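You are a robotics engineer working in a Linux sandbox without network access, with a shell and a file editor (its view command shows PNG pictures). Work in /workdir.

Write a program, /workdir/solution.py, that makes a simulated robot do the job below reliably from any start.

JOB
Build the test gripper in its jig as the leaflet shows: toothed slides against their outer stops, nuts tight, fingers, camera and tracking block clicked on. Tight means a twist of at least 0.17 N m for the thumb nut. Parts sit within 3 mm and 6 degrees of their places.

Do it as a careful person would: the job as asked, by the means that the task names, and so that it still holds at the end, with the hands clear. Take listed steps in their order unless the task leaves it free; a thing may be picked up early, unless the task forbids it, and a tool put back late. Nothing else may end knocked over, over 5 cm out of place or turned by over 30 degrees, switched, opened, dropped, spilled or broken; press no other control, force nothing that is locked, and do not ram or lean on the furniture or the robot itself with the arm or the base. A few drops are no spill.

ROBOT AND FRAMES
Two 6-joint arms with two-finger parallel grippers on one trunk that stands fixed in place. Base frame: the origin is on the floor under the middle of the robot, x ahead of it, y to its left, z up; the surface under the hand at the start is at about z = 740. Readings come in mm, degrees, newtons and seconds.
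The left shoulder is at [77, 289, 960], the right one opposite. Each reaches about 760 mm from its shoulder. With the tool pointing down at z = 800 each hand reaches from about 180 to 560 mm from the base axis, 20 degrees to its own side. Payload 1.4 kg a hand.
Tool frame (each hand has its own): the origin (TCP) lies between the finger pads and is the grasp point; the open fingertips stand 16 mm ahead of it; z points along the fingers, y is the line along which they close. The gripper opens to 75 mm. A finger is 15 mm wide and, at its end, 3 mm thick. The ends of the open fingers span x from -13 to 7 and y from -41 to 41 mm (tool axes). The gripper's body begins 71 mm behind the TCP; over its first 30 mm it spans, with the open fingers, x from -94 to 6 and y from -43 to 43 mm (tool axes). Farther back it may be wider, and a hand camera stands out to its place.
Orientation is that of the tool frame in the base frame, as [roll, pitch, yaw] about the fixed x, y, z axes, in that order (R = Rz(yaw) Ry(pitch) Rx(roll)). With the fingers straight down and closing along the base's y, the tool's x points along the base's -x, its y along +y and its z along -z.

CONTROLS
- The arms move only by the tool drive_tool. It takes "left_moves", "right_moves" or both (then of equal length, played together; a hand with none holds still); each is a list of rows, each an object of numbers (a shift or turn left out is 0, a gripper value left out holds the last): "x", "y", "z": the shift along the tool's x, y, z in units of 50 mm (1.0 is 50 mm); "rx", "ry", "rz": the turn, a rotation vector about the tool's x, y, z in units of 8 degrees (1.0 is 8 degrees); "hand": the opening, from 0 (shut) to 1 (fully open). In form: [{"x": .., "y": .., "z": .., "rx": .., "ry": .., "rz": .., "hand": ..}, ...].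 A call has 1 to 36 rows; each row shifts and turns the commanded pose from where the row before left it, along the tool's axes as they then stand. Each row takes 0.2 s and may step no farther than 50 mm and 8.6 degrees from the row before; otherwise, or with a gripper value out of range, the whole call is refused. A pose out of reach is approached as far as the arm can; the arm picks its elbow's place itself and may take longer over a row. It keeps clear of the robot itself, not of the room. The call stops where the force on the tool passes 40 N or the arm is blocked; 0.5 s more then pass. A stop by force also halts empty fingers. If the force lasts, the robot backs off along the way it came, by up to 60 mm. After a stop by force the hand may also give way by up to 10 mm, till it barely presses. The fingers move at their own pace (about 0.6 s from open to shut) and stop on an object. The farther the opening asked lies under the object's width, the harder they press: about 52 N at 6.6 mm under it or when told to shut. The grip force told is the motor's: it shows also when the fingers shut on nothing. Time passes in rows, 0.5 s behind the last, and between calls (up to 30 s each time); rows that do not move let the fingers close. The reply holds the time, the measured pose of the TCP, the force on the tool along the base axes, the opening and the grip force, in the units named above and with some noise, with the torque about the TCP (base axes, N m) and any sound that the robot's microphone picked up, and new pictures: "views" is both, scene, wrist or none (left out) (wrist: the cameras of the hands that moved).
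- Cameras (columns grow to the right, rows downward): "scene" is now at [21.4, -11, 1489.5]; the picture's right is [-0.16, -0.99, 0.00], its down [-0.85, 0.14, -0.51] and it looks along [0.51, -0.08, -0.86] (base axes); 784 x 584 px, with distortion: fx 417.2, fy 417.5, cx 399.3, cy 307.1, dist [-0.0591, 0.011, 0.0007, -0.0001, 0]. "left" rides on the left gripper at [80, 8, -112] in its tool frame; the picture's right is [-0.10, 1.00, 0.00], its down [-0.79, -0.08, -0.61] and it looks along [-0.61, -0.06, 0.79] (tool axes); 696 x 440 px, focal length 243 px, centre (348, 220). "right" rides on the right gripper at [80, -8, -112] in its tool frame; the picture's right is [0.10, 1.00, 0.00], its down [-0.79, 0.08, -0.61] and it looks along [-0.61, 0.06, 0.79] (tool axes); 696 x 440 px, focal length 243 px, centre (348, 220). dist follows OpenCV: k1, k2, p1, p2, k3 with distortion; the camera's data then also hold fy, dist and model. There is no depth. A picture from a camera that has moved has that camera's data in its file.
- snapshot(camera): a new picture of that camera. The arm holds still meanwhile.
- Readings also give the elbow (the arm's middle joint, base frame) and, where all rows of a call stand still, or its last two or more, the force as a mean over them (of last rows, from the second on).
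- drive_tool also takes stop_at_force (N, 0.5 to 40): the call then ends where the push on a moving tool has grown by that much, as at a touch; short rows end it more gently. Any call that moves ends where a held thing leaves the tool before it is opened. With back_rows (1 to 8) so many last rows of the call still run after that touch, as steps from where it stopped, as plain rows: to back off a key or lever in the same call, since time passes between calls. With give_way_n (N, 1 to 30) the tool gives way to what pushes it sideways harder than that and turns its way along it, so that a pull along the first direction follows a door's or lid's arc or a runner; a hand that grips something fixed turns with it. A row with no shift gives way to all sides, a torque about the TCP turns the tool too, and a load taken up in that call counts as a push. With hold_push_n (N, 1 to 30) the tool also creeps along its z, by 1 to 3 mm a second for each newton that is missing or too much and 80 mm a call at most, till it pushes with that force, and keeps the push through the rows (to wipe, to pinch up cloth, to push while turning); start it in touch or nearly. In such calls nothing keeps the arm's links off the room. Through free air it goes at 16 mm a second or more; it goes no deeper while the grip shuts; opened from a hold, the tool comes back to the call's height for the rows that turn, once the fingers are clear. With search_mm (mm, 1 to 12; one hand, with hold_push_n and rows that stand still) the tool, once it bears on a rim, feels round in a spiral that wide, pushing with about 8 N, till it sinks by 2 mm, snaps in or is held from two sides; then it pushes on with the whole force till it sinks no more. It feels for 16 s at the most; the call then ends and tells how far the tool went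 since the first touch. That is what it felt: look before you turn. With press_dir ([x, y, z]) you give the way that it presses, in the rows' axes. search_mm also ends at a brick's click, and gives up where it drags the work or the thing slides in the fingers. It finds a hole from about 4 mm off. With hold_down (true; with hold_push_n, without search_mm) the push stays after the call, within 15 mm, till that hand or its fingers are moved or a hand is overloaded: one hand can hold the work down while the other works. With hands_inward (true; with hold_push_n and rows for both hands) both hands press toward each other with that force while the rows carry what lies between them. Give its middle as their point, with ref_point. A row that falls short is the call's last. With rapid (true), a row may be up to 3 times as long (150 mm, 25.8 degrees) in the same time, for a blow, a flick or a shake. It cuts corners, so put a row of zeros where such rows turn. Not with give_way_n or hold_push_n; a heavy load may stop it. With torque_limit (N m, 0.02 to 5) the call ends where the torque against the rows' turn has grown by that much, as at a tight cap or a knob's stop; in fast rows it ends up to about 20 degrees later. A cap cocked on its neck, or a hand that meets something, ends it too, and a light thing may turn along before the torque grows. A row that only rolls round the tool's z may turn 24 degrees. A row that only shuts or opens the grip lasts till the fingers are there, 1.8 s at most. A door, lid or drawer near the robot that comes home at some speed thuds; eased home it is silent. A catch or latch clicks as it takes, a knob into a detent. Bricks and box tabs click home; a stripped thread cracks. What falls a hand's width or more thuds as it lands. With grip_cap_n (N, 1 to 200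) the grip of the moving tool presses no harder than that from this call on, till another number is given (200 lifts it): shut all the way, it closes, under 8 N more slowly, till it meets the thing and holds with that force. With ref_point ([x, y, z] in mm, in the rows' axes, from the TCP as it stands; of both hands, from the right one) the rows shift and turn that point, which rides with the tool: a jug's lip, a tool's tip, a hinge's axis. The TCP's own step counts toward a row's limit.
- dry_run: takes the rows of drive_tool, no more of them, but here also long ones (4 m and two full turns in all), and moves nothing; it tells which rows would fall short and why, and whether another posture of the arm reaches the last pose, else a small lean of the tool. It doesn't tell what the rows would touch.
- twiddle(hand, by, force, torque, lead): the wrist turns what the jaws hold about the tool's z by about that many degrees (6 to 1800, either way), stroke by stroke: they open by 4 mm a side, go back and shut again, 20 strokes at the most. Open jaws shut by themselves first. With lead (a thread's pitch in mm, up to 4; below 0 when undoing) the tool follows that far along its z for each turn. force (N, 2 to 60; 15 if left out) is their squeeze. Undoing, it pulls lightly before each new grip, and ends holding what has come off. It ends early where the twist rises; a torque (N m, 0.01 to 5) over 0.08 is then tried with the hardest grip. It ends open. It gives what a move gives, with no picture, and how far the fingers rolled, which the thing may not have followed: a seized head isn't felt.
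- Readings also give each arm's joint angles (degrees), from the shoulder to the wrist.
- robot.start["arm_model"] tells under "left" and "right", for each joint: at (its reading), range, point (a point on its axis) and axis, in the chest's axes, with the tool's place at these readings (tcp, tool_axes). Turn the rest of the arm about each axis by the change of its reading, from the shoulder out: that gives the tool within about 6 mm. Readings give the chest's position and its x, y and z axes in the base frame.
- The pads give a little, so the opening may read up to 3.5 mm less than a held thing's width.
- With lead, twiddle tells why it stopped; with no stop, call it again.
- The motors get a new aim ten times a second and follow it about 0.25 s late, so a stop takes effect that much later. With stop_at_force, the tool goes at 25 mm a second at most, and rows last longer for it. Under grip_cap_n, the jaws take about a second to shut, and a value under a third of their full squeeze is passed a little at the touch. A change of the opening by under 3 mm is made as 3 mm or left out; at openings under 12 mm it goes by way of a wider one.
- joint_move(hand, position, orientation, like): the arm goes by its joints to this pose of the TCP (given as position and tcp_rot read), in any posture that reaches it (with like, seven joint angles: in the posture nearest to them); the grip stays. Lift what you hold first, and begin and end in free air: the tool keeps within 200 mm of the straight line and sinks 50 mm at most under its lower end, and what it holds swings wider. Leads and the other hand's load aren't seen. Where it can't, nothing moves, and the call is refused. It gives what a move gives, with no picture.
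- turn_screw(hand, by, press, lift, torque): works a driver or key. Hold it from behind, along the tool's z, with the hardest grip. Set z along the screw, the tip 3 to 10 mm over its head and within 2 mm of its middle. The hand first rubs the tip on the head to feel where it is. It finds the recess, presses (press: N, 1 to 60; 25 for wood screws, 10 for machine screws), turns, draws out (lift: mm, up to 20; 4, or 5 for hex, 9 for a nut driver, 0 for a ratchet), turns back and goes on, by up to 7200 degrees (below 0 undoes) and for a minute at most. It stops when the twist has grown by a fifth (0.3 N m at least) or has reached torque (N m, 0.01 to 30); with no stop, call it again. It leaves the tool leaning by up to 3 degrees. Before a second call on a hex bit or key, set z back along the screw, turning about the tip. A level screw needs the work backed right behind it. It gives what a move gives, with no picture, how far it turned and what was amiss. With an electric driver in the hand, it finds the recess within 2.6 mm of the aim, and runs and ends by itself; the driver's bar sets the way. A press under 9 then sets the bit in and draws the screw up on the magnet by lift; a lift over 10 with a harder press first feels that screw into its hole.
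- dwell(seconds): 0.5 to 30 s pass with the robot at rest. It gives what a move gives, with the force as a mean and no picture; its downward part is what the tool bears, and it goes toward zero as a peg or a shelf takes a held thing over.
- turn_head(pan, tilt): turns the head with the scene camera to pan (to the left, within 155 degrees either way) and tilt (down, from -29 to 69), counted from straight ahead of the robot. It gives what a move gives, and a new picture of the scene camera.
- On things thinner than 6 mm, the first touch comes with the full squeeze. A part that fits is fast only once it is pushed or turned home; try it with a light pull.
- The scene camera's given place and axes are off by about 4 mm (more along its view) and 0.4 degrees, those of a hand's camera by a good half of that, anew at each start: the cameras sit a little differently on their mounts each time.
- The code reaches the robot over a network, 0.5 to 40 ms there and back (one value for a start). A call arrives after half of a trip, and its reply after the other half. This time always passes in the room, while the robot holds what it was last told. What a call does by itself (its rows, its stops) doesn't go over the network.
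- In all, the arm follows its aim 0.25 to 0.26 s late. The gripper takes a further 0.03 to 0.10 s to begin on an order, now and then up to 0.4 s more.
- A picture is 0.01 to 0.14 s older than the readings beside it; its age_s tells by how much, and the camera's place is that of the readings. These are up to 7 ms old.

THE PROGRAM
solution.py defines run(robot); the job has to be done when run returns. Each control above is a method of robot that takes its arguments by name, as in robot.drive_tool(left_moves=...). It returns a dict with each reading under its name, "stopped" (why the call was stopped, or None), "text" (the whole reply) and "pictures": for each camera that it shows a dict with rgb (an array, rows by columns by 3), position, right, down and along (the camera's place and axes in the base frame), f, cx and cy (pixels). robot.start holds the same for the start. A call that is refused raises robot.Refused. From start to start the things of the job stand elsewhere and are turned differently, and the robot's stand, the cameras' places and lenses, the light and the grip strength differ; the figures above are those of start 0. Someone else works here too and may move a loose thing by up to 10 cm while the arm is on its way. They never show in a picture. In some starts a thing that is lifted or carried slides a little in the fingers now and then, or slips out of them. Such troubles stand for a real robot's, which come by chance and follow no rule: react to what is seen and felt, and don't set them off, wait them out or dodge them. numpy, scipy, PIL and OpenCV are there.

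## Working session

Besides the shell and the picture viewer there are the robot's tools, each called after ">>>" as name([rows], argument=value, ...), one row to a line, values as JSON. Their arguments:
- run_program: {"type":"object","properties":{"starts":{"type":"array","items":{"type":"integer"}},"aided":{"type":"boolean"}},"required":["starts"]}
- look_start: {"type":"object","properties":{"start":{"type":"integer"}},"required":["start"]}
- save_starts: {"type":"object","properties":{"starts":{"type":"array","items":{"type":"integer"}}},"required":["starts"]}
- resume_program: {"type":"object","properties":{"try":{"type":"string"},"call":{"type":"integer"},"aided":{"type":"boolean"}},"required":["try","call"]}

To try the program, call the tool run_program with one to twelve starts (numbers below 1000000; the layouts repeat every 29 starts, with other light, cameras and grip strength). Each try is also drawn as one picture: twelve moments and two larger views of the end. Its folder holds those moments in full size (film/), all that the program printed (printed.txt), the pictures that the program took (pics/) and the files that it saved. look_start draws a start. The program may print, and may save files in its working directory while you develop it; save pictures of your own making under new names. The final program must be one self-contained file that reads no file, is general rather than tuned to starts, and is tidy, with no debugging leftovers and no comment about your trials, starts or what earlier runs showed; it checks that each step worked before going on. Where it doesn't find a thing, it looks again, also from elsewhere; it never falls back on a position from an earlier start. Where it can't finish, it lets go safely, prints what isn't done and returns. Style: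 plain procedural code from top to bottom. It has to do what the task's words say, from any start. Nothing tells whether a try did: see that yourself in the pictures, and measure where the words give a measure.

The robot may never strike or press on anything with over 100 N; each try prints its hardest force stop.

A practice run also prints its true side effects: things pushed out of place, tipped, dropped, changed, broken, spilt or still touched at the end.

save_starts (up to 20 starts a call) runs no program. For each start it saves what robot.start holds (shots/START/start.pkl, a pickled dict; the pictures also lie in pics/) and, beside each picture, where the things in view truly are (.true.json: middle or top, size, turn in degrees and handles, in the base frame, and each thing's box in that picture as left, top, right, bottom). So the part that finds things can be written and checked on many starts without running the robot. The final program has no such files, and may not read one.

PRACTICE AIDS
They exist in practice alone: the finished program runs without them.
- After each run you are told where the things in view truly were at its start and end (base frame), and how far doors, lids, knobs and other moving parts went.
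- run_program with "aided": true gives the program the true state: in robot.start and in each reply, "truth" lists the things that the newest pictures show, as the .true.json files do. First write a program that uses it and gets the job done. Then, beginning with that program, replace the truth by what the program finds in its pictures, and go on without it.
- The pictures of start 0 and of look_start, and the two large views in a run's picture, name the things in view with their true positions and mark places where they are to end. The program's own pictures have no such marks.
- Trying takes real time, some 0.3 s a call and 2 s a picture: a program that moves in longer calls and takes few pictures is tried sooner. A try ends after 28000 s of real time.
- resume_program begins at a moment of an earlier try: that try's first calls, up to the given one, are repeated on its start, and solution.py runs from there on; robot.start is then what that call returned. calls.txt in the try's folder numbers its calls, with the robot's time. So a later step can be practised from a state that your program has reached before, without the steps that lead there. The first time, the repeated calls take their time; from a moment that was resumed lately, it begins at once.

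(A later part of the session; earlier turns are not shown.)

>>> run_program(starts=[42,43,44,45,46,47,48,64,83,86])

```text
start 42: the program ran to its end; ended at 1561 s after 842 calls; force stops 0; side effects: none; picture: runs/055_start42/film.png
truly, at the start (base frame, mm): servo motor middle [656.0, 35.0, 766.0], turned -20.0 degrees; driver card middle [615.0, -264.0, 762.0], turned -90.0 degrees; guide deck middle [584.0, 294.0, 752.0], turned 20.0 degrees; brass pinion middle [431.0, 26.0, 749.0], turned -38.0 degrees; toothed slide middle [422.0, -174.0, 753.0], turned 78.0 degrees; toothed slide middle [455.0, -249.0, 753.0], turned 148.0 degrees; slotted cover middle [478.0, 151.0, 748.0], turned -18.0 degrees; rubber fingertip middle [553.0, -217.0, 749.0], turned 12.0 degrees; rubber fingertip middle [655.0, -150.0, 749.0], turned 29.0 degrees; thumb nut middle [428.0, -102.0, 748.0], turned 17.0 degrees; gripper finger middle [582.0, -305.0, 752.0], turned -96.0 degrees; thumb nut middle [359.0, -168.0, 748.0], turned 81.0 degrees; gripper finger middle [694.0, -312.0, 748.0], turned 124.0 degrees; wrist camera middle [459.0, -464.0, 752.0], turned -47.0 degrees; tracking block middle [370.0, 231.0, 752.0], turned 90.0 degrees; tennis ball middle [394.0, 359.0, 777.0], turned -67.0 degrees
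truly, at the end (base frame, mm): guide deck middle [544.0, -70.0, 786.0], turned 90.0 degrees; brass pinion middle [545.0, -71.0, 800.0], turned -90.0 degrees; toothed slide middle [553.0, -54.0, 804.0], turned 90.0 degrees; slotted cover middle [545.0, -71.0, 807.0], turned -90.0 degrees; rubber fingertip middle [545.0, -42.0, 853.0], turned -90.0 degrees; rubber fingertip middle [544.0, -99.0, 853.0], turned 90.0 degrees; thumb nut middle [583.0, -71.0, 812.0], turned 52.0 degrees; gripper finger middle [545.0, -35.0, 832.0], turned 90.0 degrees; thumb nut middle [507.0, -70.0, 812.0], turned 106.0 degrees; gripper finger middle [544.0, -107.0, 832.0], turned -91.0 degrees; wrist camera middle [544.0, -140.0, 789.0], turned -91.0 degrees; tracking block middle [545.0, 0.0, 786.0], turned -90.0 degrees; tennis ball middle [394.0, 359.0, 777.0], turned -67.0 degrees; small grey dish middle [394.0, 359.0, 750.0], turned -67.0 degrees

start 43: the program ran to its end; ended at 1555 s after 853 calls; force stops 0; side effects: none; picture: runs/055_start43/film.png
truly, at the start (base frame, mm): servo motor middle [423.0, 212.0, 766.0], turned 42.0 degrees; driver card middle [615.0, -114.0, 762.0], turned -90.0 degrees; guide deck middle [528.0, 261.0, 752.0], turned -114.0 degrees; brass pinion middle [409.0, 397.0, 749.0], turned -153.0 degrees; toothed slide middle [422.0, -96.0, 753.0], turned -175.0 degrees; toothed slide middle [486.0, -168.0, 753.0], turned -119.0 degrees; slotted cover middle [678.0, 239.0, 748.0], turned -179.0 degrees; rubber fingertip middle [669.0, -27.0, 749.0], turned -62.0 degrees; rubber fingertip middle [352.0, 12.0, 749.0], turned -95.0 degrees; thumb nut middle [442.0, 68.0, 748.0], turned 173.0 degrees; gripper finger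 middle [455.0, -23.0, 748.0], turned 141.0 degrees; thumb nut middle [347.0, -29.0, 748.0], turned -156.0 degrees; gripper finger middle [567.0, -189.0, 751.0], turned -105.0 degrees; wrist camera middle [520.0, -243.0, 752.0], turned -151.0 degrees; tracking block middle [604.0, 400.0, 752.0], turned -143.0 degrees; gripper housing middle [545.0, 80.0, 779.0], turned -90.0 degrees
truly, at the end (base frame, mm): guide deck middle [545.0, 80.0, 786.0], turned -91.0 degrees; brass pinion middle [545.0, 80.0, 800.0], turned -92.0 degrees; toothed slide middle [553.0, 96.0, 804.0], turned 89.0 degrees; toothed slide middle [537.0, 63.0, 804.0], turned -92.0 degrees; slotted cover middle [545.0, 80.0, 807.0], turned 89.0 degrees; rubber fingertip middle [544.0, 51.0, 853.0], turned -92.0 degrees; rubber fingertip middle [546.0, 108.0, 853.0], turned -91.0 degrees; thumb nut middle [583.0, 80.0, 812.0], turned 82.0 degrees; gripper finger middle [546.0, 115.0, 832.0], turned 89.0 degrees; thumb nut middle [507.0, 80.0, 812.0], turned 168.0 degrees; gripper finger middle [544.0, 44.0, 832.0], turned -92.0 degrees; wrist camera middle [544.0, 10.0, 789.0], turned -92.0 degrees; tracking block middle [546.0, 150.0, 786.0], turned -90.0 degrees; tennis ball middle [570.0, 514.0, 777.0], turned -80.0 degrees; small grey dish middle [570.0, 514.0, 750.0], turned -80.0 degrees

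start 44: the program ran to its end; ended at 1662 s after 908 calls; force stops 0; side effects: none; picture: runs/055_start44/film.png
truly, at the start (base frame, mm): servo motor middle [291.0, 112.0, 766.0], turned 127.0 degrees; driver card middle [565.0, -114.0, 762.0], turned -90.0 degrees; guide deck middle [406.0, 259.0, 752.0], turned 173.0 degrees; brass pinion middle [439.0, -74.0, 749.0], turned 38.0 degrees; toothed slide middle [384.0, -112.0, 753.0], turned -99.0 degrees; toothed slide middle [389.0, -330.0, 753.0], turned -7.0 degrees; slotted cover middle [630.0, 200.0, 748.0], turned -22.0 degrees; rubber fingertip middle [569.0, -344.0, 749.0], turned -32.0 degrees; rubber fingertip middle [466.0, -192.0, 749.0], turned -25.0 degrees; thumb nut middle [372.0, 116.0, 748.0], turned -144.0 degrees; gripper finger middle [565.0, -168.0, 772.0], turned -90.0 degrees; thumb nut middle [407.0, -6.0, 748.0], turned -19.0 degrees; gripper finger middle [584.0, -242.0, 753.0], turned 1.0 degrees; wrist camera middle [365.0, -189.0, 752.0], turned 163.0 degrees; tracking block middle [536.0, 378.0, 752.0], turned 179.0 degrees; tennis ball middle [356.0, 418.0, 777.0], turned -66.0 degrees
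truly, at the end (base frame, mm): guide deck middle [495.0, 80.0, 786.0], turned 90.0 degrees; brass pinion middle [494.0, 80.0, 800.0], turned 89.0 degrees; toothed slide middle [486.0, 64.0, 804.0], turned -90.0 degrees; toothed slide middle [503.0, 97.0, 804.0], turned 90.0 degrees; slotted cover middle [495.0, 80.0, 807.0], turned -90.0 degrees; rubber fingertip middle [494.0, 52.0, 853.0], turned -89.0 degrees; rubber fingertip middle [495.0, 109.0, 853.0], turned -89.0 degrees; thumb nut middle [457.0, 80.0, 812.0], turned 156.0 degrees; gripper finger middle [495.0, 116.0, 832.0], turned 91.0 degrees; thumb nut middle [533.0, 80.0, 812.0], turned -134.0 degrees; gripper finger middle [494.0, 45.0, 832.0], turned -89.0 degrees; wrist camera middle [495.0, 10.0, 789.0], turned -90.0 degrees; tracking block middle [495.0, 150.0, 786.0], turned -90.0 degrees; tennis ball middle [356.0, 418.0, 777.0], turned -66.0 degrees; small grey dish middle [356.0, 418.0, 750.0], turned -66.0 degrees

start 45: the program ran to its end; ended at 1659 s after 908 calls; force stops 0; side effects: none; picture: runs/055_start45/film.png
truly, at the start (base frame, mm): servo motor middle [377.0, 167.0, 766.0], turned -166.0 degrees; driver card middle [565.0, -314.0, 762.0], turned -90.0 degrees; guide deck middle [423.0, 61.0, 752.0], turned -54.0 degrees; brass pinion middle [375.0, 288.0, 749.0], turned 159.0 degrees; toothed slide middle [379.0, -272.0, 753.0], turned 130.0 degrees; toothed slide middle [452.0, -287.0, 753.0], turned -81.0 degrees; slotted cover middle [730.0, 87.0, 748.0], turned 63.0 degrees; rubber fingertip middle [632.0, -289.0, 749.0], turned 160.0 degrees; rubber fingertip middle [630.0, -379.0, 749.0], turned -101.0 degrees; thumb nut middle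 [298.0, -93.0, 748.0], turned -134.0 degrees; gripper finger middle [546.0, -347.0, 753.0], turned -81.0 degrees; thumb nut middle [384.0, -152.0, 748.0], turned -82.0 degrees; gripper finger middle [505.0, -530.0, 748.0], turned 180.0 degrees; wrist camera middle [463.0, -466.0, 752.0], turned 128.0 degrees; tracking block middle [603.0, 139.0, 752.0], turned 113.0 degrees; tennis ball middle [506.0, 328.0, 777.0], turned -101.0 degrees
truly, at the end (base frame, mm): guide deck middle [494.0, -121.0, 786.0], turned -90.0 degrees; brass pinion middle [495.0, -121.0, 800.0], turned 88.0 degrees; toothed slide middle [502.0, -104.0, 804.0], turned 90.0 degrees; slotted cover middle [494.0, -121.0, 807.0], turned -90.0 degrees; rubber fingertip middle [494.0, -150.0, 853.0], turned -92.0 degrees; rubber fingertip middle [495.0, -92.0, 853.0], turned -91.0 degrees; thumb nut middle [457.0, -120.0, 812.0], turned 1.0 degrees; gripper finger middle [494.0, -157.0, 832.0], turned -92.0 degrees; thumb nut middle [533.0, -121.0, 812.0], turned -151.0 degrees; gripper finger middle [494.0, -85.0, 832.0], turned 89.0 degrees; wrist camera middle [494.0, -191.0, 789.0], turned -91.0 degrees; tracking block middle [495.0, -51.0, 786.0], turned -91.0 degrees; tennis ball middle [506.0, 328.0, 777.0], turned -101.0 degrees; small grey dish middle [506.0, 328.0, 750.0], turned -101.0 degrees

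start 46: the program ran to its end; ended at 1679 s after 932 calls; force stops 0; side effects: none; picture: runs/055_start46/film.png
truly, at the start (base frame, mm): servo motor middle [349.0, 367.0, 766.0], turned 45.0 degrees; driver card middle [565.0, -214.0, 762.0], turned -90.0 degrees; guide deck middle [369.0, 119.0, 752.0], turned -77.0 degrees; brass pinion middle [397.0, 235.0, 749.0], turned -133.0 degrees; toothed slide middle [371.0, -127.0, 753.0], turned 56.0 degrees; toothed slide middle [301.0, -265.0, 753.0], turned -94.0 degrees; slotted cover middle [630.0, -2.0, 748.0], turned -74.0 degrees; rubber fingertip middle [355.0, -268.0, 749.0], turned -97.0 degrees; rubber fingertip middle [636.0, -432.0, 749.0], turned -49.0 degrees; thumb nut middle [277.0, -37.0, 748.0], turned -28.0 degrees; gripper finger middle [612.0, -119.0, 748.0], turned 180.0 degrees; thumb nut middle [391.0, -5.0, 748.0], turned -94.0 degrees; gripper finger middle [609.0, -283.0, 751.0], turned -41.0 degrees; wrist camera middle [437.0, -302.0, 752.0], turned -33.0 degrees; tracking block middle [480.0, 176.0, 752.0], turned 78.0 degrees; tennis ball middle [498.0, 357.0, 777.0], turned -124.0 degrees
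truly, at the end (base frame, mm): guide deck middle [494.0, -21.0, 786.0], turned -90.0 degrees; brass pinion middle [495.0, -21.0, 800.0], turned 180.0 degrees; toothed slide middle [503.0, -4.0, 804.0], turned 90.0 degrees; slotted cover middle [494.0, -21.0, 807.0], turned -90.0 degrees; rubber fingertip middle [495.0, 8.0, 853.0], turned -90.0 degrees; rubber fingertip middle [495.0, -50.0, 853.0], turned 89.0 degrees; thumb nut middle [457.0, -20.0, 812.0], turned 117.0 degrees; gripper finger middle [495.0, -57.0, 832.0], turned -91.0 degrees; thumb nut middle [533.0, -21.0, 812.0], turned -158.0 degrees; gripper finger middle [495.0, 15.0, 832.0], turned 90.0 degrees; wrist camera middle [494.0, -91.0, 789.0], turned -91.0 degrees; tracking block middle [495.0, 49.0, 786.0], turned -91.0 degrees; tennis ball middle [498.0, 357.0, 777.0], turned -124.0 degrees; small grey dish middle [498.0, 357.0, 750.0], turned -124.0 degrees

start 47: the program ran to its end; ended at 990 s after 541 calls; force stops 0; side effects: none; picture: runs/055_start47/film.png
truly, at the start (base frame, mm): servo motor middle [594.0, 61.0, 766.0], turned -121.0 degrees; driver card middle [565.0, -214.0, 762.0], turned -90.0 degrees; guide deck middle [468.0, 205.0, 752.0], turned 120.0 degrees; brass pinion middle [317.0, 179.0, 749.0], turned -45.0 degrees; toothed slide middle [350.0, -155.0, 753.0], turned 126.0 degrees; toothed slide middle [377.0, -435.0, 753.0], turned 15.0 degrees; slotted cover middle [621.0, 282.0, 748.0], turned -93.0 degrees; rubber fingertip middle [332.0, -27.0, 749.0], turned -159.0 degrees; rubber fingertip middle [412.0, -294.0, 749.0], turned 30.0 degrees; thumb nut middle [411.0, -101.0, 748.0], turned 174.0 degrees; gripper finger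 middle [508.0, -353.0, 748.0], turned 25.0 degrees; thumb nut middle [381.0, 5.0, 748.0], turned 11.0 degrees; gripper finger middle [591.0, -419.0, 748.0], turned -89.0 degrees; wrist camera middle [400.0, -248.0, 752.0], turned -170.0 degrees; tracking block middle [604.0, 137.0, 752.0], turned 9.0 degrees; tennis ball middle [362.0, 372.0, 777.0], turned -84.0 degrees
truly, at the end (base frame, mm): guide deck middle [495.0, -20.0, 786.0], turned 90.0 degrees; toothed slide middle [503.0, -3.0, 804.0], turned 89.0 degrees; toothed slide middle [487.0, -36.0, 804.0], turned -90.0 degrees; slotted cover middle [495.0, -20.0, 807.0], turned -90.0 degrees; rubber fingertip middle [332.0, -27.0, 749.0], turned -159.0 degrees; rubber fingertip middle [412.0, -294.0, 749.0], turned 30.0 degrees; thumb nut middle [533.0, -20.0, 812.0], turned 167.0 degrees; gripper finger middle [508.0, -353.0, 748.0], turned 25.0 degrees; thumb nut middle [465.0, -27.0, 814.0], turned 21.0 degrees; gripper finger middle [591.0, -419.0, 748.0], turned -89.0 degrees; wrist camera middle [400.0, -248.0, 752.0], turned -170.0 degrees; tracking block middle [604.0, 137.0, 752.0], turned 9.0 degrees; tennis ball middle [362.0, 372.0, 777.0], turned -84.0 degrees; small grey dish middle [362.0, 372.0, 750.0], turned -84.0 degrees

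start 48: the program ran to its end; ended at 1524 s after 853 calls; force stops 0; side effects: none; picture: runs/055_start48/film.png
truly, at the start (base frame, mm): servo motor middle [369.0, 214.0, 766.0], turned -54.0 degrees; driver card middle [615.0, -214.0, 762.0], turned -90.0 degrees; guide deck middle [517.0, 165.0, 752.0], turned -85.0 degrees; brass pinion middle [393.0, 95.0, 749.0], turned 55.0 degrees; toothed slide middle [369.0, -182.0, 753.0], turned -71.0 degrees; toothed slide middle [481.0, -334.0, 753.0], turned 66.0 degrees; slotted cover middle [677.0, 190.0, 748.0], turned -56.0 degrees; rubber fingertip middle [657.0, -72.0, 749.0], turned -48.0 degrees; rubber fingertip middle [686.0, -155.0, 749.0], turned -32.0 degrees; thumb nut middle [406.0, 6.0, 748.0], turned -90.0 degrees; gripper finger middle [449.0, -249.0, 748.0], turned -146.0 degrees; thumb nut middle [433.0, -75.0, 748.0], turned -86.0 degrees; gripper finger middle [590.0, -399.0, 748.0], turned 92.0 degrees; wrist camera middle [363.0, -388.0, 752.0], turned -147.0 degrees; tracking block middle [341.0, 127.0, 752.0], turned 110.0 degrees; gripper housing middle [545.0, -20.0, 779.0], turned -90.0 degrees
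truly, at the end (base frame, mm): guide deck middle [544.0, -20.0, 786.0], turned -90.0 degrees; brass pinion middle [545.0, -20.0, 800.0], turned 0.0 degrees; toothed slide middle [553.0, -3.0, 804.0], turned 90.0 degrees; slotted cover middle [544.0, -20.0, 807.0], turned -90.0 degrees; rubber fingertip middle [545.0, 9.0, 853.0], turned -91.0 degrees; rubber fingertip middle [544.0, -50.0, 853.0], turned -91.0 degrees; thumb nut middle [583.0, -21.0, 812.0], turned 178.0 degrees; gripper finger middle [545.0, 16.0, 832.0], turned 89.0 degrees; thumb nut middle [507.0, -20.0, 812.0], turned -98.0 degrees; gripper finger middle [544.0, -57.0, 832.0], turned -91.0 degrees; wrist camera middle [544.0, -90.0, 789.0], turned -91.0 degrees; tracking block middle [545.0, 50.0, 786.0], turned -90.0 degrees; tennis ball middle [482.0, 418.0, 777.0], turned -87.0 degrees; small grey dish middle [482.0, 418.0, 750.0], turned -87.0 degrees

start 64: the program ran to its end; ended at 1640 s after 872 calls; force stops 0; side effects: none; picture: runs/055_start64/film.png
truly, at the start (base frame, mm): servo motor middle [397.0, 122.0, 766.0], turned 85.0 degrees; driver card middle [565.0, -114.0, 762.0], turned -90.0 degrees; guide deck middle [413.0, 247.0, 752.0], turned -102.0 degrees; brass pinion middle [306.0, 351.0, 749.0], turned -136.0 degrees; toothed slide middle [397.0, -82.0, 753.0], turned -166.0 degrees; toothed slide middle [338.0, -234.0, 753.0], turned -70.0 degrees; slotted cover middle [621.0, 284.0, 748.0], turned -112.0 degrees; rubber fingertip middle [405.0, -8.0, 749.0], turned 139.0 degrees; rubber fingertip middle [678.0, -4.0, 749.0], turned 52.0 degrees; thumb nut middle [325.0, 71.0, 748.0], turned -33.0 degrees; gripper finger middle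 [612.0, -47.0, 748.0], turned 29.0 degrees; thumb nut middle [360.0, 4.0, 748.0], turned -65.0 degrees; gripper finger middle [497.0, -307.0, 748.0], turned -31.0 degrees; wrist camera middle [315.0, -162.0, 752.0], turned 61.0 degrees; tracking block middle [589.0, 94.0, 752.0], turned -157.0 degrees; tennis ball middle [416.0, 400.0, 777.0], turned -63.0 degrees
truly, at the end (base frame, mm): guide deck middle [494.0, 80.0, 786.0], turned -90.0 degrees; brass pinion middle [495.0, 80.0, 800.0], turned -91.0 degrees; toothed slide middle [503.0, 96.0, 804.0], turned 90.0 degrees; toothed slide middle [487.0, 63.0, 804.0], turned -90.0 degrees; slotted cover middle [494.0, 80.0, 807.0], turned -90.0 degrees; rubber fingertip middle [495.0, 108.0, 853.0], turned 90.0 degrees; rubber fingertip middle [495.0, 50.0, 853.0], turned 90.0 degrees; thumb nut middle [457.0, 80.0, 812.0], turned -131.0 degrees; gripper finger middle [495.0, 44.0, 832.0], turned -90.0 degrees; thumb nut middle [533.0, 80.0, 812.0], turned -179.0 degrees; gripper finger middle [495.0, 115.0, 832.0], turned 90.0 degrees; wrist camera middle [495.0, 10.0, 789.0], turned -90.0 degrees; tracking block middle [495.0, 150.0, 786.0], turned -90.0 degrees; tennis ball middle [416.0, 400.0, 777.0], turned -63.0 degrees; small grey dish middle [416.0, 400.0, 750.0], turned -63.0 degrees

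start 83: the program ran to its end; ended at 2053 s after 1093 calls; force stops 0; side effects: none; picture: runs/055_start83/film.png
truly, at the start (base frame, mm): servo motor middle [544.0, 228.0, 766.0], turned -154.0 degrees; driver card middle [665.0, -264.0, 762.0], turned -90.0 degrees; guide deck middle [445.0, 82.0, 752.0], turned -29.0 degrees; brass pinion middle [473.0, 239.0, 749.0], turned 48.0 degrees; toothed slide middle [546.0, -246.0, 753.0], turned 22.0 degrees; toothed slide middle [487.0, -446.0, 753.0], turned -35.0 degrees; slotted cover middle [714.0, 235.0, 748.0], turned 96.0 degrees; rubber fingertip middle [475.0, -216.0, 749.0], turned 73.0 degrees; rubber fingertip middle [595.0, -378.0, 749.0], turned -162.0 degrees; thumb nut middle [485.0, -164.0, 748.0], turned -85.0 degrees; gripper finger middle [732.0, -208.0, 748.0], turned 112.0 degrees; thumb nut middle [412.0, -109.0, 748.0], turned 54.0 degrees; gripper finger middle [562.0, -452.0, 748.0], turned 32.0 degrees; wrist camera middle [584.0, -305.0, 752.0], turned -136.0 degrees; tracking block middle [721.0, -85.0, 752.0], turned -126.0 degrees; tennis ball middle [490.0, 371.0, 777.0], turned -109.0 degrees
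truly, at the end (base frame, mm): guide deck middle [594.0, -71.0, 786.0], turned -90.0 degrees; brass pinion middle [595.0, -71.0, 800.0], turned 0.0 degrees; toothed slide middle [603.0, -54.0, 804.0], turned 90.0 degrees; slotted cover middle [594.0, -71.0, 807.0], turned 90.0 degrees; rubber fingertip middle [595.0, -42.0, 853.0], turned 91.0 degrees; rubber fingertip middle [595.0, -101.0, 853.0], turned -91.0 degrees; thumb nut middle [633.0, -71.0, 812.0], turned -77.0 degrees; gripper finger middle [595.0, -107.0, 832.0], turned -90.0 degrees; thumb nut middle [557.0, -71.0, 812.0], turned 82.0 degrees; gripper finger middle [595.0, -35.0, 832.0], turned 91.0 degrees; wrist camera middle [595.0, -141.0, 789.0], turned 179.0 degrees; tracking block middle [595.0, -1.0, 786.0], turned -90.0 degrees; tennis ball middle [490.0, 371.0, 777.0], turned -109.0 degrees; small grey dish middle [490.0, 371.0, 750.0], turned -109.0 degrees

start 86: the program ran to its end; ended at 1638 s after 926 calls; force stops 0; side effects: none; picture: runs/055_start86/film.png
truly, at the start (base frame, mm): servo motor middle [438.0, 299.0, 766.0], turned -167.0 degrees; driver card middle [565.0, -214.0, 762.0], turned -90.0 degrees; guide deck middle [456.0, 192.0, 752.0], turned -170.0 degrees; brass pinion middle [334.0, 55.0, 749.0], turned -19.0 degrees; toothed slide middle [486.0, -203.0, 753.0], turned 94.0 degrees; toothed slide middle [387.0, -197.0, 753.0], turned -157.0 degrees; slotted cover middle [635.0, 221.0, 748.0], turned 58.0 degrees; rubber fingertip middle [382.0, -127.0, 749.0], turned 65.0 degrees; rubber fingertip middle [606.0, 19.0, 749.0], turned 99.0 degrees; thumb nut middle [404.0, -18.0, 748.0], turned 17.0 degrees; gripper finger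 middle [643.0, -144.0, 748.0], turned 1.0 degrees; thumb nut middle [321.0, -174.0, 748.0], turned 119.0 degrees; gripper finger middle [543.0, -346.0, 753.0], turned -67.0 degrees; wrist camera middle [397.0, -341.0, 752.0], turned 72.0 degrees; tracking block middle [672.0, 13.0, 752.0], turned 15.0 degrees; gripper housing middle [495.0, -20.0, 779.0], turned -90.0 degrees
truly, at the end (base frame, mm): guide deck middle [494.0, -20.0, 786.0], turned 90.0 degrees; brass pinion middle [495.0, -20.0, 800.0], turned -92.0 degrees; toothed slide middle [502.0, -4.0, 804.0], turned 90.0 degrees; toothed slide middle [486.0, -38.0, 804.0], turned -90.0 degrees; slotted cover middle [495.0, -20.0, 807.0], turned 90.0 degrees; rubber fingertip middle [495.0, 8.0, 853.0], turned 90.0 degrees; rubber fingertip middle [494.0, -49.0, 853.0], turned 90.0 degrees; thumb nut middle [457.0, -20.0, 812.0], turned -44.0 degrees; gripper finger middle [494.0, -57.0, 832.0], turned -90.0 degrees; thumb nut middle [533.0, -20.0, 812.0], turned -61.0 degrees; gripper finger middle [494.0, 15.0, 832.0], turned 90.0 degrees; wrist camera middle [494.0, -90.0, 789.0], turned -90.0 degrees; tracking block middle [495.0, 50.0, 786.0], turned -90.0 degrees; tennis ball middle [438.0, 432.0, 777.0], turned -77.0 degrees; small grey dish middle [438.0, 432.0, 750.0], turned -77.0 degrees
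```

```bash
cd /workdir && ./tr 055 190
```

```text
== 055_start42
s15 [822 t1518]   slide True [-0.58 -0.55  0.33 -0.14  0.06 -0.3 ]
s15 [825 t1527]   slide True [-1.89 -0.53  0.71  0.5  -0.26 -0.53]
s15 [841 t1557]   slide True [-0.07 -0.55  0.72  0.5  -0.26 -0.53]
s15 [841 t1557] The gripper is built.
== 055_start43
s5 [208 t378] the slide is not where it was.
s15 [849 t1541]   slide True [-0.5   0.04  0.24 -0.   -0.07 -0.08]
s15 [852 t1550]   slide True [-0.71 -0.22  0.56  0.61 -0.32 -0.49]
s15 [852 t1550] The gripper is built.
== 055_start44
s0 [72 t170] the left arm was stopped: stopped in row 13 (left hand): the held thing left the tool
s13 [855 t1566] the left fingertip does not sit right.
s15 [890 t1623]   slide True [-1.36  0.2   0.41 -0.23 -0.17  0.09]
s15 [904 t1649]   slide True [ 0.37  0.2   0.42 -0.23 -0.17  0.09]
s15 [907 t1658]   slide True [-0.74 -0.31  0.62  0.47  0.22  0.36]
s15 [907 t1658] The gripper is built.
== 055_start45
s0 [84 t170] the servo is not seen in its seat.
s3 [173 t304] the pinion does not sit right.
s15 [892 t1624]   slide True [-0.97  0.02  0.15 -0.18  0.04  0.37]
s15 [895 t1633]   slide True [-1.64 -0.26  0.52  0.46 -0.22 -0.39]
s15 [907 t1655]   slide True [ 0.16 -0.28  0.53  0.45 -0.22 -0.39]
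s15 [907 t1655] The gripper is built.
== 055_start46
s15 [912 t1636]   slide True [-0.11  0.57  0.45 -0.07 -0.12  0.43]
s15 [915 t1644]   slide True [-2.42 -0.16  0.54 -0.07 -0.18  0.03]
s15 [931 t1675]   slide True [ 0.25 -0.16  0.56 -0.07 -0.17  0.03]
s15 [931 t1675] The gripper is built.
== 055_start47
s8 [480 t854] the near thumb nut is not seen in its seat.
s8 [491 t879] the near thumb nut was not found.
s8 [499 t896] the near thumb nut was not found.
s8 [516 t936] the near thumb nut was not found.
s8 [524 t953] the near thumb nut was not found.
s8 [532 t969] the near thumb nut was not found.
s8 [540 t986] the near thumb nut was not found.
s8 [540 t986] Stopped, as too many tries have failed. Not done: near thumb nut, tracking block, wrist camera, left finger, right finger, left fingertip, right fingertip, the last check of th
== 055_start48
s15 [837 t1492]   slide True [ 0.34  0.15  0.32 -0.07 -0.08 -0.17]
s15 [840 t1502]   slide True [-1.25  0.13  0.5   0.   -0.18 -0.45]
s15 [852 t1519]   slide True [ 0.26  0.12  0.51  0.   -0.17 -0.45]
s15 [852 t1519] The gripper is built.
== 055_start64
s9 [594 t1181] the block is not where it was.
s14 [840 t1587] the tip is not where it was.
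s15 [868 t1626]   slide True [-0.28  0.2   0.51 -0.16 -0.09  0.03]
s15 [871 t1635]   slide True [-0.24 -0.4   0.63  0.29  0.04  0.09]
s15 [871 t1635] The gripper is built.
== 055_start83
s15 [1077 t2020]   slide True [-0.55  0.39  0.59  0.06 -0.29  0.19]
s15 [1080 t2030]   slide True [-1.27  0.26  0.42  0.39  0.16 -0.13]
s15 [1092 t2048]   slide True [ 0.58  0.25  0.42  0.38  0.16 -0.13]
s15 [1092 t2048] The gripper is built.
== 055_start86
s15 [908 t1596]   slide True [-0.82 -0.12  0.42 -0.41  0.02 -0.14]
s15 [911 t1606]   slide True [-1.18 -0.14  0.68  0.42 -0.17  0.04]
s15 [925 t1633]   slide True [ 0.09 -0.14  0.68  0.41 -0.17  0.05]
s15 [925 t1633] The gripper is built.
```

```bash
cd /workdir && awk '/CHECKPOINT s8/{p=1} p' runs/055_start47/out.txt | cut -c1-220 | head -120
```

```text
[444 t802 r639] CHECKPOINT s8 call 444
[446 t807 r641]   look scene  
[446 t807 r641]   seated? True [-76.51  24.54 -63.     0.11   0.22   3.57]
[446 t807 r642] near thumb nut plan right seat cost 28.5 w 25 43 32 grip [ 0.   0.  11.5] tcp [-1.15  0.66 19.53] lean 20 q [  47.   47.   81.   46.  110. -100.]
[449 t816 r644]   look right hous53 jig65 deck67 cove69 tip87 nut88 
[451 t819 r646]   look right hous55 jig68 deck71 cove60 tip86 nut70 
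[451 t819 r646]   at grasp: miss [-1.01  0.09  0.85 -0.57 -0.31  1.46] lag [ 0.25 -0.33 -0.35  0.54  0.19  0.19]
[453 t823 r648]   look right hous54 jig68 deck72 cove65 tip92 nut69 
[453 t823 r648]   at grasp: miss [-0.55  0.48  0.74 -0.37 -0.12  1.89] lag [ 0.24 -0.39 -0.12  0.24  0.1   0.32]
[454 t824 r648]   width 23.3 25 58.6 [ 0.1  -0.31  0.26  0.03  0.1  -0.1 ]
[456 t826 r649]   look right hous54 jig67 deck69 cove71 tip84 nut66 
[456 t826 r649]   in hand True [ 0.07 -0.12  1.12  0.01  0.12  0.07] [0.34 0.29 0.49 1.   1.02 1.09]
[459 t830 r652]   look right hous79 jig?36 cove53 slid61 slid57 nut63 nut75 [4.29, 4.24] 
[461 t832 r653]   look right hous80 jig?32 cove53 slid67 slid60 nut65 nut78 [4.35, 4.34] 
[461 t832 r653]   hover [0. 0.] [ 1.08  1.19 11.65  0.18 -0.24  0.15] [-0.27 -0.34 -0.2   0.34 -0.61 -0.33]
[463 t834 r655]    SLID nut [-1.92  1.09 -0.8   4.    7.11  0.02] 0.65 0.85
[463 t834 r655]   look right hous82 jig?34 cove54 slid68 slid64 nut65 nut77 [4.64, 4.44] 
[463 t834 r655]   hover [0. 0.] [-3.2   1.73 10.12  4.    7.04 -0.08] [-0.13 -0.32 -0.1   0.28 -0.59 -0.15]
[465 t837 r657]   look right hous81 jig?42 rack80 deck52 cove59 slid63 slid60 nut88 nut83 [6.09, 6.08] 
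[465 t837 r657]   hover [0. 0.] [-0.96 -1.61  9.62  0.16  1.12  0.16] [-0.16 -0.36  0.22  0.07 -0.63 -0.27]
[467 t839 r659]   look right nut88 cove60 slid70 nut84 slid52 deck51 hous80 jig45 rack77 [6.01, 6.07] 
[467 t839 r659]   hover [0. 0.] [ 1.03  1.25 13.76  0.15 -0.   -0.18] [-0.12 -0.24 -0.17  0.3  -0.44 -0.1 ]
[469 t841 r661]   look right hous79 jig?39 rack76 deck49 cove64 slid60 slid56 nut89 nut82 [5.96, 5.94] 
[469 t841 r661]   dip [ 0.24  0.59  7.24  0.    0.04 -0.13]
[471 t844 r667]   look right hous79 jig?41 rack75 deck50 cove64 slid60 slid56 nut89 nut81 [5.95, 5.95] 
[471 t844 r667]   nudged [ 0.53  0.75  7.09 -0.12 -0.44 -0.01]
[473 t847 r670]   look right nut89 cove61 slid58 nut83 slid59 deck!41 hous81 jig46 rack75 [5.91, 5.93] 
[473 t847 r670]   hover [0. 0.] [ 1.19 -1.33 13.    0.2   0.04 -0.14] [-0.2  -0.4  -0.05  0.21 -0.5  -0.16]
[475 t849 r672]   look right nut88 cove63 slid59 slid58 nut79 deck!45 hous81 jig?41 rack76 [5.89, 5.91] 
[475 t849 r672]   hover [0. 0.] [-0.5  -0.4  11.64 -0.25  0.14 -0.15] [-0.17 -0.31 -0.21  0.48 -0.5  -0.03]
[477 t850 r674]   look right nut89 cove63 slid62 slid52 nut80 deck49 hous78 jig?39 rack80 [5.93, 5.93] 
[477 t850 r674]   dip [-0.61 -0.68  6.85 -0.4  -0.03 -0.12]
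[480 t854 r677]   look right hous71 jig?34 rack74 deck51 cove65 slid63 slid50 nut!21 nut82 [5.12, 5.11] GONE ['nut']
[480 t854 r677] PRINT Trouble: the near thumb nut is not seen in its seat.
[483 t863 r680]   look scene  
[485 t868 r682]   look right hous53 jig51 deck65 cove66 slid56 slid48 nut72 
[485 t868 r682]   search seat (0.546872277131291, (0.8366666666666667, 1.0), array([ 8.71,  8.84,  2.09,  4.23,  3.3 , -0.11]))
[487 t872 r685]   look scene  
[489 t875 r687]   look left  
[489 t875 r689]   recognise [354. 373. 750.] 8178 [1 3] -> None 2.3
[491 t879 r691]   look left  
[491 t879 r693]   recognise [356. 372. 750.] 8422 [1 3] -> None 2.3
[491 t879 r693] PRINT Trouble: the near thumb nut was not found.
[493 t883 r695]   look scene  
[495 t888 r697]   look right hous63 jig68 rack71 deck53 cove64 slid55 slid65 nut60 
[495 t888 r697]   search seat (0.40559437991105424, (0.7766666666666666, 1.0), array([ 4.96,  1.35,  8.69, -3.17,  4.68, -0.07]))
[497 t893 r699]   look scene  
[499 t896 r701]   look left  
[499 t896 r703]   recognise [356. 369. 750.] 8348 [1 3] -> None 2.3
[499 t896 r703] PRINT Trouble: the near thumb nut was not found.
[501 t901 r705]   look scene  
[503 t905 r707]   look right hous62 jig65 rack64 deck65 cove63 slid60 slid61 nut73 
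[503 t905 r707]   search seat (0.34795753962241155, (0.31666666666666665, 1.0), array([-5.73, -0.06, 15.22,  0.95,  0.75,  0.  ]))
[505 t910 r709]   look scene  
[507 t914 r711]   look left  
[507 t914 r713]   recognise [609. 134. 750.] 581 [1] -> ('block', array([-0.,  0.,  1.])) 1.8
[509 t920 r715]   look left  
[512 t926 r717]   look right hous58 jig54 rack46 
[512 t926 r719]   recognise [ 591. -419.  750.] 896 [1 2] -> ('finger', array([-0.,  1., -0.])) 1.4
[512 t926 r720]   recognise [ 503. -351.  750.] 852 [2] -> ('finger', array([ 0.,  1., -0.])) 0.7
[514 t931 r722]   look right hous64 jig76 rack69 deck69 cove63 fing72 
[514 t931 r724]   recognise [ 403. -246.  750.] 708 [1] -> ('camera', array([-0.,  1.,  0.])) 1.8
[514 t931 r724]   recognise [ 411. -295.  750.] 465 [4] -> ('tip', array([-0.,  0.,  1.])) 0.6
[516 t936 r726]   look right came51 cove61 deck59 slid63 hous59 jig69 rack69 [4.04, 4.3] 
[516 t936 r727]   recognise [332. -27. 750.] 455 [4] -> ('tip', array([-0.,  0.,  1.])) 0.6
[516 t936 r727] PRINT Trouble: the near thumb nut was not found.
[518 t941 r729]   look scene  
[520 t946 r731]   look right hous47 jig47 deck66 cove64 slid54 slid48 nut73 
[520 t946 r731]   search seat (0.4707196931999474, (0.8666666666666667, 1.0), array([8.81, 8.51, 2.1 , 0.39, 2.98, 0.04]))
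[522 t950 r733]   look scene  
[524 t953 r735]   look left  
[524 t953 r737]   recognise [358. 370. 750.] 8183 [1 3] -> None 1.9
[524 t953 r737] PRINT Trouble: the near thumb nut was not found.
[526 t957 r738]   look scene  
[528 t962 r740]   look right hous60 jig66 rack71 deck55 cove64 slid58 slid65 nut62 
[528 t962 r740]   search seat (0.38885280905247455, (0.6366666666666667, 1.0), array([ 1.39,  3.28,  5.89, -2.74,  2.79, -0.04]))
[530 t966 r742]   look scene  
[532 t969 r744]   look left  
[532 t969 r746]   recognise [355. 369. 750.] 8355 [1 3] -> None 2.2
[532 t969 r746] PRINT Trouble: the near thumb nut was not found.
[534 t974 r748]   look scene  
[536 t979 r750]   look right hous61 jig64 rack63 deck68 cove63 slid53 slid61 nut73 
[536 t979 r750]   search seat (0.34889437361298986, (0.3333333333333333, 0.99), array([-5.49, -0.07, 15.14,  1.72,  0.67, -0.01]))
[538 t983 r752]   look scene  
[540 t986 r753]   look left  
[540 t986 r755]   recognise [355. 372. 750.] 8144 [1 3] -> None 2.1
[540 t986 r755] PRINT Trouble: the near thumb nut was not found.
[540 t986 r755] PRINT Stopped, as too many tries have failed. Not done: near thumb nut, tracking block, wrist camera, left finger, right finger, left fingertip, right fingertip, the last check of the slides.
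[541 t990 r756] END
```

```bash
cd /workdir && cat src/l_nuts.py src/m_job.py
```

```text
# ---------------------------------------------------------------------------
# The thumb nuts: a leaning hand turns them stroke by stroke about their studs
# ---------------------------------------------------------------------------

STROKE_STEP, NUT_OPENING, NUT_PITCH = 7.0, 41.0, 1.0
TIGHT_AFTER = {0.4: 1, 0.22: 3, 0.17: 8}  # so many strokes with such a twist, in N m as read, make a nut tight


def plan_strokes(nut, step):
    """The hand and the tool's poses on the seated nut, in clockwise order, of the longest free stroke."""
    around, choices = thing_shapes(nut) + WORLD["clutter"], []
    for hand, lean in itertools.product(HANDS, range(10, 61, 10)):
        tools = rz(-np.arange(0, 480, STROKE_STEP)) @ shift(z=14) @ ry(180 - lean) @ shift(1.5, 0, -11)
        q, count = readings_for(hand, seat_of(step, tools)), 0
        for i in range(len(tools)):
            free = (joint_room(q[i]) > 7 and q[i, 2] > 55 and trunk_room(hand, q[i]) > 10
                    and clearance(arm_shapes(hand, q[i], NUT_OPENING), around, 2.5) >= 2.5)
            count = min(count + 1, 18) if free else 0
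            if count > 3:
                cost = lean / 10 - count + np.maximum(80 - q[i + 1 - count:i + 1, 2], 0).mean() / 8
                choices.append((cost, hand, tools[i + 1 - count:i + 1]))
    if not choices:
        raise Trouble(f"there is no room to turn the {step['label']}")
    return min(choices, key=lambda choice: choice[0])[1:]


def stroke(nut, step, hand, tools):
    """Grips the nut and turns it, lets go and swings back over it; returns the twist at the stroke's end."""
    arm, seat = ARMS[hand], shift(z=max(0.0, miss_of(nut, step)[2])) @ seat_of(step)
    move(hand, [readings_for(hand, seat @ tools[0]) - arm["lag"]], NEAR)
    note_lag(hand, 0.4)
    set_jaws(hand, 0)
    gripped = abs(arm["opening"] - 24) < 3
    reply = drive(hand, readings_for(hand, seat @ tools), TRAVEL) if gripped else None
    turned = np.argmin([gap(seat @ tool, place_of(hand))[1] for tool in tools])
    set_jaws(hand, NUT_OPENING)
    move(hand, readings_for(hand, shift(z=10) @ seat @ tools[turned::-1]) - arm["lag"], TRAVEL)
    if not gripped:
        raise Trouble(f"the jaws missed the {step['label']}")
    say('  stroke',turned,reply[hand + "_wrist_torque"],arm['lag'])
    return reply[hand + "_wrist_torque"][2]


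def screw_down(nut, step):
    """Turns a nut that stands on its stud until it is down and tight."""
    hand, tools = plan_strokes(nut, step)
    park(OTHER[hand])
    first = shift(z=miss_of(nut, step)[2]) @ seat_of(step, tools[0])
    line_up(hand, shift(z=10) @ first, first, NUT_OPENING)
    per_stroke = NUT_PITCH * STROKE_STEP * (len(tools) - 1) / 360
    say('  strokes',hand,len(tools),angle_between(tools[0][:3,2],-UP),readings_for(hand,seat_of(step,tools[[0,-1]])))
    twists = []
    for count in range(int((miss_of(nut, step)[2] + 3) / per_stroke * 1.3) + 10):
        if count % 4 == 0:
            loosen(nut, np.eye(4), [0.2, 0.2, 0.3 + 4 * per_stroke, 0.5, 0.5, 0])
            look(hand)
            say('  nut',nut['seen'],miss_of(nut,step))
            if nut["seen"] is False or length(miss_of(nut, step)[:2]) > 3:
                raise Trouble(f"the {step['label']} is off its stud")
        twists.append(stroke(nut, step, hand, tools))
        if any(np.sum(np.array(twists) > twist) >= strokes for twist, strokes in TIGHT_AFTER.items()):
            loosen(nut, np.eye(4), [0.2, 0.2, 1, 0.5, 0.5, 0])
            go_straight(hand, standoff(place_of(hand)))
            look(hand)
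            return
    raise Trouble(f"the {step['label']} does not get tight")


def retighten(attempt):
    """The second nut may settle the stack under the first."""
    screw_down(WORLD["built"]["far thumb nut"], step_named("far thumb nut"))


# ---------------------------------------------------------------------------
# The job: each step is tried until it is seen to be done
# ---------------------------------------------------------------------------

ATTEMPTS = 7


def back_off(hand):
    """Draws a hand out of wherever it is; returns the part that it still holds."""
    if ARMS[hand]["opening"] < 1.5:
        forget(held_by(hand))
    thing = held_by(hand)
    if not thing and ARMS[hand]["squeeze"] > 10:
        set_jaws(hand, ARMS[hand]["opening"] + 12)
    tool = place_of(hand)
    if room_at(hand, ARMS[hand]["q"], surroundings(hand), None, 20.0) < 15:
        path = straight(hand, tool, shift(z=45) @ tool if thing else standoff(tool))
        drive(hand, np.clip(path, JOINT_LOW, JOINT_HIGH), NEAR)
    return thing


def put_aside(thing):
    """Stands a held part on a free spot of the table, firmly if the hand can, or else as it hangs."""
    hand, around = thing["parent"], surroundings(thing["parent"])
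    opening, hanging = min(WIDE_OPEN, ARMS[hand]["opening"] + 14), pose((DOWN @ thing["pose"])[:3, :3])
    hanging = shift(z=4 - apply(hanging, thing["shape"]["hull"])[:, 2].min()) @ hanging
    for rests in (steady_poses(thing["kind"]), resting_poses(thing["kind"]), [hanging]):
        places = np.array([shift(*spot, TABLE) @ rz(yaw) @ rest for spot in free_spots(thing, 3)
                           for rest in rests for yaw in range(0, 360, 15)])
        tools = tool_for(thing, places)
        for i in np.argsort(angle_between(tools[:, :3, 2], -UP)):
            q = readings_for(hand, np.array([shift(z=3) @ tools[i], standoff(tools[i])]))
            if (joint_room(q).min() > 5 and trunk_room(hand, q).min() > 10
                    and room_at(hand, q[0], around, opening, 2.0) > 1):
                return set_down(thing, places[i], opening)
    raise Trouble(f"no place was found to set the {thing['kind']} down")


def clear_hands():
    """Brings both hands empty to their parking places."""
    for hand in HANDS:
        thing = back_off(hand)
        if thing:
            put_aside(thing)
    for hand in HANDS:
        park(hand)


def keep_trying(action, *arguments):
    """Does something, with cleared hands anew after each trouble."""
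    for attempt in range(ATTEMPTS):
        try:
            if attempt:
                clear_hands()
            return action(attempt, *arguments)
        except Trouble as trouble:
            print(f"Trouble: {trouble}.")
    raise Trouble("too many tries have failed")


def survey(attempt):
    """Finds the workplace, from another angle with each attempt."""
    call("turn_head", pan=(0, 7, -7)[attempt % 3], tilt=57 - 2 * (attempt // 3))
    find_workplace()
    for hand in HANDS:
        calibrate(hand)
    take_stock()
    if not things_of("card"):
        find_card()
    report()


def is_at_seat(thing, step):
    return length((middle_of(thing) - apply(seat_of(step), thing["shape"]["centre"]))[:2]) < 20


def loose_parts(step):
    """The parts that may serve for a step; one that already stands at the seat comes before all others."""
    parts = [thing for thing in things_of(step["kind"]) if is_loose(thing)]
    return [thing for thing in parts if is_at_seat(thing, step)] or parts


def search_seat(step, attempt):
    """Looks at a seat and notes the part that stands in or over it, if there is one."""
    kind, seat = step["kind"], seat_of(step)
    for thing in loose_parts(step):
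        if is_at_seat(thing, step):
            forget(thing)
    place = apply(seat, KINDS[kind]["shape"]["centre"])
    hand = hand_for(place)
    view = go_and_look(hand, place, sight_cost(bearing(hand, place) + (0, 45, -45)[attempt % 3], 42))
    fits = [fit_guess(view, kind, shift(z=z) @ seat, [2.5, 2.5, 2.5, 4, 4, 5]) for z in np.arange(0, step["entry"] + 5, 4)]
    best = max(filter(None, fits), key=lambda fit: fit["merit"], default=None)
    say('  search seat',best and (best['met'],colour_fill(view, kind, best["place"]),to_twist(inverse(seat)@best['place'])))
    if best and best["met"] > 0.55 and ("faint" in KINDS[kind] or colour_fill(view, kind, best["place"])[0] > 0.6):
        thing = add_thing(kind, best["place"], [2, 2, 2, 3, 3, 3])
        if not measure(view, thing):
            forget(thing)


def find_parts(step, attempt):
    """Brings the knowledge of the table up to date and returns the parts that may serve for a step."""
    take_stock()
    if step["label"] in WORLD["tried"]:
        search_seat(step, attempt)
    if not loose_parts(step) and step["kind"] == "card":
        find_card()
    if not loose_parts(step):
        for thing in [thing for thing in THINGS if surplus(thing["kind"]) > 0 or attempt == 3 and thing["kind"] != "card"]:
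            lose(thing)
        take_stock(3 + attempt)
    if not loose_parts(step):
        raise Trouble(f"the {step['label']} was not found")
    return loose_parts(step)


def plan_fetch(thing, step, shunned):
    """A block that was found lying may have its marker anywhere out of view, so its way leads first to standing up."""
    if thing["kind"] == "pinion":
        find_bore(thing)
    seats = list(shift(z=step["drop"]) @ seat_of(step, alike(step["kind"])))
    if thing.get("unread"):
        seats = [shift(*spot, TABLE) @ rz(yaw) for spot in free_spots(thing, 3) for yaw in range(0, 360, 30)]
    lift = max(LIFT, step["entry"] + 15 if is_at_seat(thing, step) else 0)
    return (plan_grasp(thing, lift, seats, step["entry"] + 25 - step["drop"], shunned)
            or plan_slanted_grasp(thing, lift, shunned))


def draw_nearer(step):
    """Rakes a part that can't be gripped to where there is more room and reach."""
    for thing in loose_parts(step):
        plan = not is_at_seat(thing, step) and plan_rake(thing)
        if plan:
            say('RAKE',thing['kind'],middle_of(thing),plan[0],plan[2],readings_for(plan[0],place_of(thing)@plan[1]))
            return rake(thing, *plan)
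    raise Trouble(f"no way was found to take the {step['label']}")


def fetch(step, shunned):
    """Picks up a part for a step in a way that lets it be fitted; returns it with the plan."""
    for _ in range(7):
        plans = [plan for plan in [plan_fetch(thing, step, shunned) for thing in loose_parts(step)] if plan]
        if not plans:
            draw_nearer(step)
            take_stock(3)
            continue
        plan = min(plans, key=lambda plan: (plan["to"] is None, plan["cost"]))
        thing = plan["thing"]
        say(step['label'],brief(plan))
        pick(thing, plan, shunned)
        if plan["seat"] is not None and not thing.get("unread"):
            return thing, plan
        if plan["to"] is None:
            put_aside(thing)
        else:
            set_down(thing, plan["to"], plan["release"])
            say('  set down',thing['seen'],to_twist(inverse(plan['to'])@place_of(thing)))
        if not thing["seen"] or plan["seat"] is not None:
            lose(thing)
            take_stock(3)
    raise Trouble(f"the {step['label']} could not be brought into a fit hold")


def is_seated(thing, step, height=2.2):
    miss = miss_of(thing, step)
    say('  seated?',thing['seen'],miss)
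    return length(miss[:2]) < 2.2 and -5 < miss[2] < height and length(miss[3:]) < 4


def do_step(attempt, step, shunned):
    """Fits a step's part, unless it is seen to be in its seat already, and checks it."""
    if step["label"] in WORLD["built"]:
        return
    thing = find_parts(step, attempt)[0]
    if step["snaps"] or not is_seated(thing, step, step["entry"] - 0.5 if step["kind"] == "nut" else 2.2):
        thing, plan = fetch(step, shunned)
        WORLD["tried"].add(step["label"])
        shunned.append(plan["tool"])
        if step["snaps"]:
            return snap_on(thing, step, plan)
        put_in(thing, step, plan)
        if not thing["seen"]:
            raise Trouble(f"the {step['label']} is not seen in its seat")
    if step["kind"] == "nut":
        screw_down(thing, step)
    if not is_seated(thing, step):
        raise Trouble(f"the {step['label']} does not sit right")
    build_on(thing, step)


def draw_out(attempt, hand):
    """Sees whether the slide on a hand's side stands at its outer stop, and draws it there by its finger if not."""
    step, slide, finger = step_named(hand + " slide"), WORLD["built"][hand + " slide"], WORLD["built"][hand + " finger"]
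    outward = place_of(slide)[:3, 0]
    for force in (4, 6, None):
        park(OTHER[hand])
        loosen(slide, place_of(slide), [1.5, 0, 0, 0, 0, 0])
        go_and_look(hand, middle_of(finger), sight_cost((0, 25, -25)[attempt % 3], 35))
        say('  slide',finger['seen'],miss_of(slide,step))
        if finger["seen"] and miss_of(slide, step)[0] > (-1 if force == 4 else -1.5):
            return
        if not finger["seen"] or not force:
            raise Trouble(f"the {step['label']} is not seen at its outer stop")
        plan = plan_grasp(finger, 0, [place_of(finger)], 0, [])
        if not plan:
            raise Trouble(f"no way was found to draw the {step['label']} out")
        say(step['label'],brief(plan))
        reach_for(finger, plan)
        set_jaws(plan["hand"], 0)
        aims = [loaded(plan["hand"], aimed_at(plan["hand"]), place_of(slide)[:3, 3], share * (force * outward - 2 * UP))
                for share in (1, 1, 1, 1, 0.2)]
        move(plan["hand"], aims, NEAR)
        let_go(plan["hand"], plan["opening"])


def run(robot):
    begin(robot)
    try:
        for hand in HANDS:
            move(hand, [raised(hand, ARMS[hand]["q"], 40), parked(hand)], TRAVEL)
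        keep_trying(survey)
        for step in STEPS:
            checkpoint(f"s{STEPS.index(step)}")
            keep_trying(do_step, step, [])
            print(f"The {step['label']} is in place.")
            if step["label"] == "near thumb nut":
                keep_trying(retighten)
        checkpoint("s15")
        for hand in HANDS:
            keep_trying(draw_out, hand)
        print("The gripper is built.")
    except Trouble as trouble:
        missing = [step["label"] for step in STEPS if step["label"] not in WORLD["built"]]
        print(f"Stopped, as {trouble}. Not done: {', '.join(missing + ['the last check of the slides'])}.")
    with contextlib.suppress(Trouble):
        clear_hands()
```

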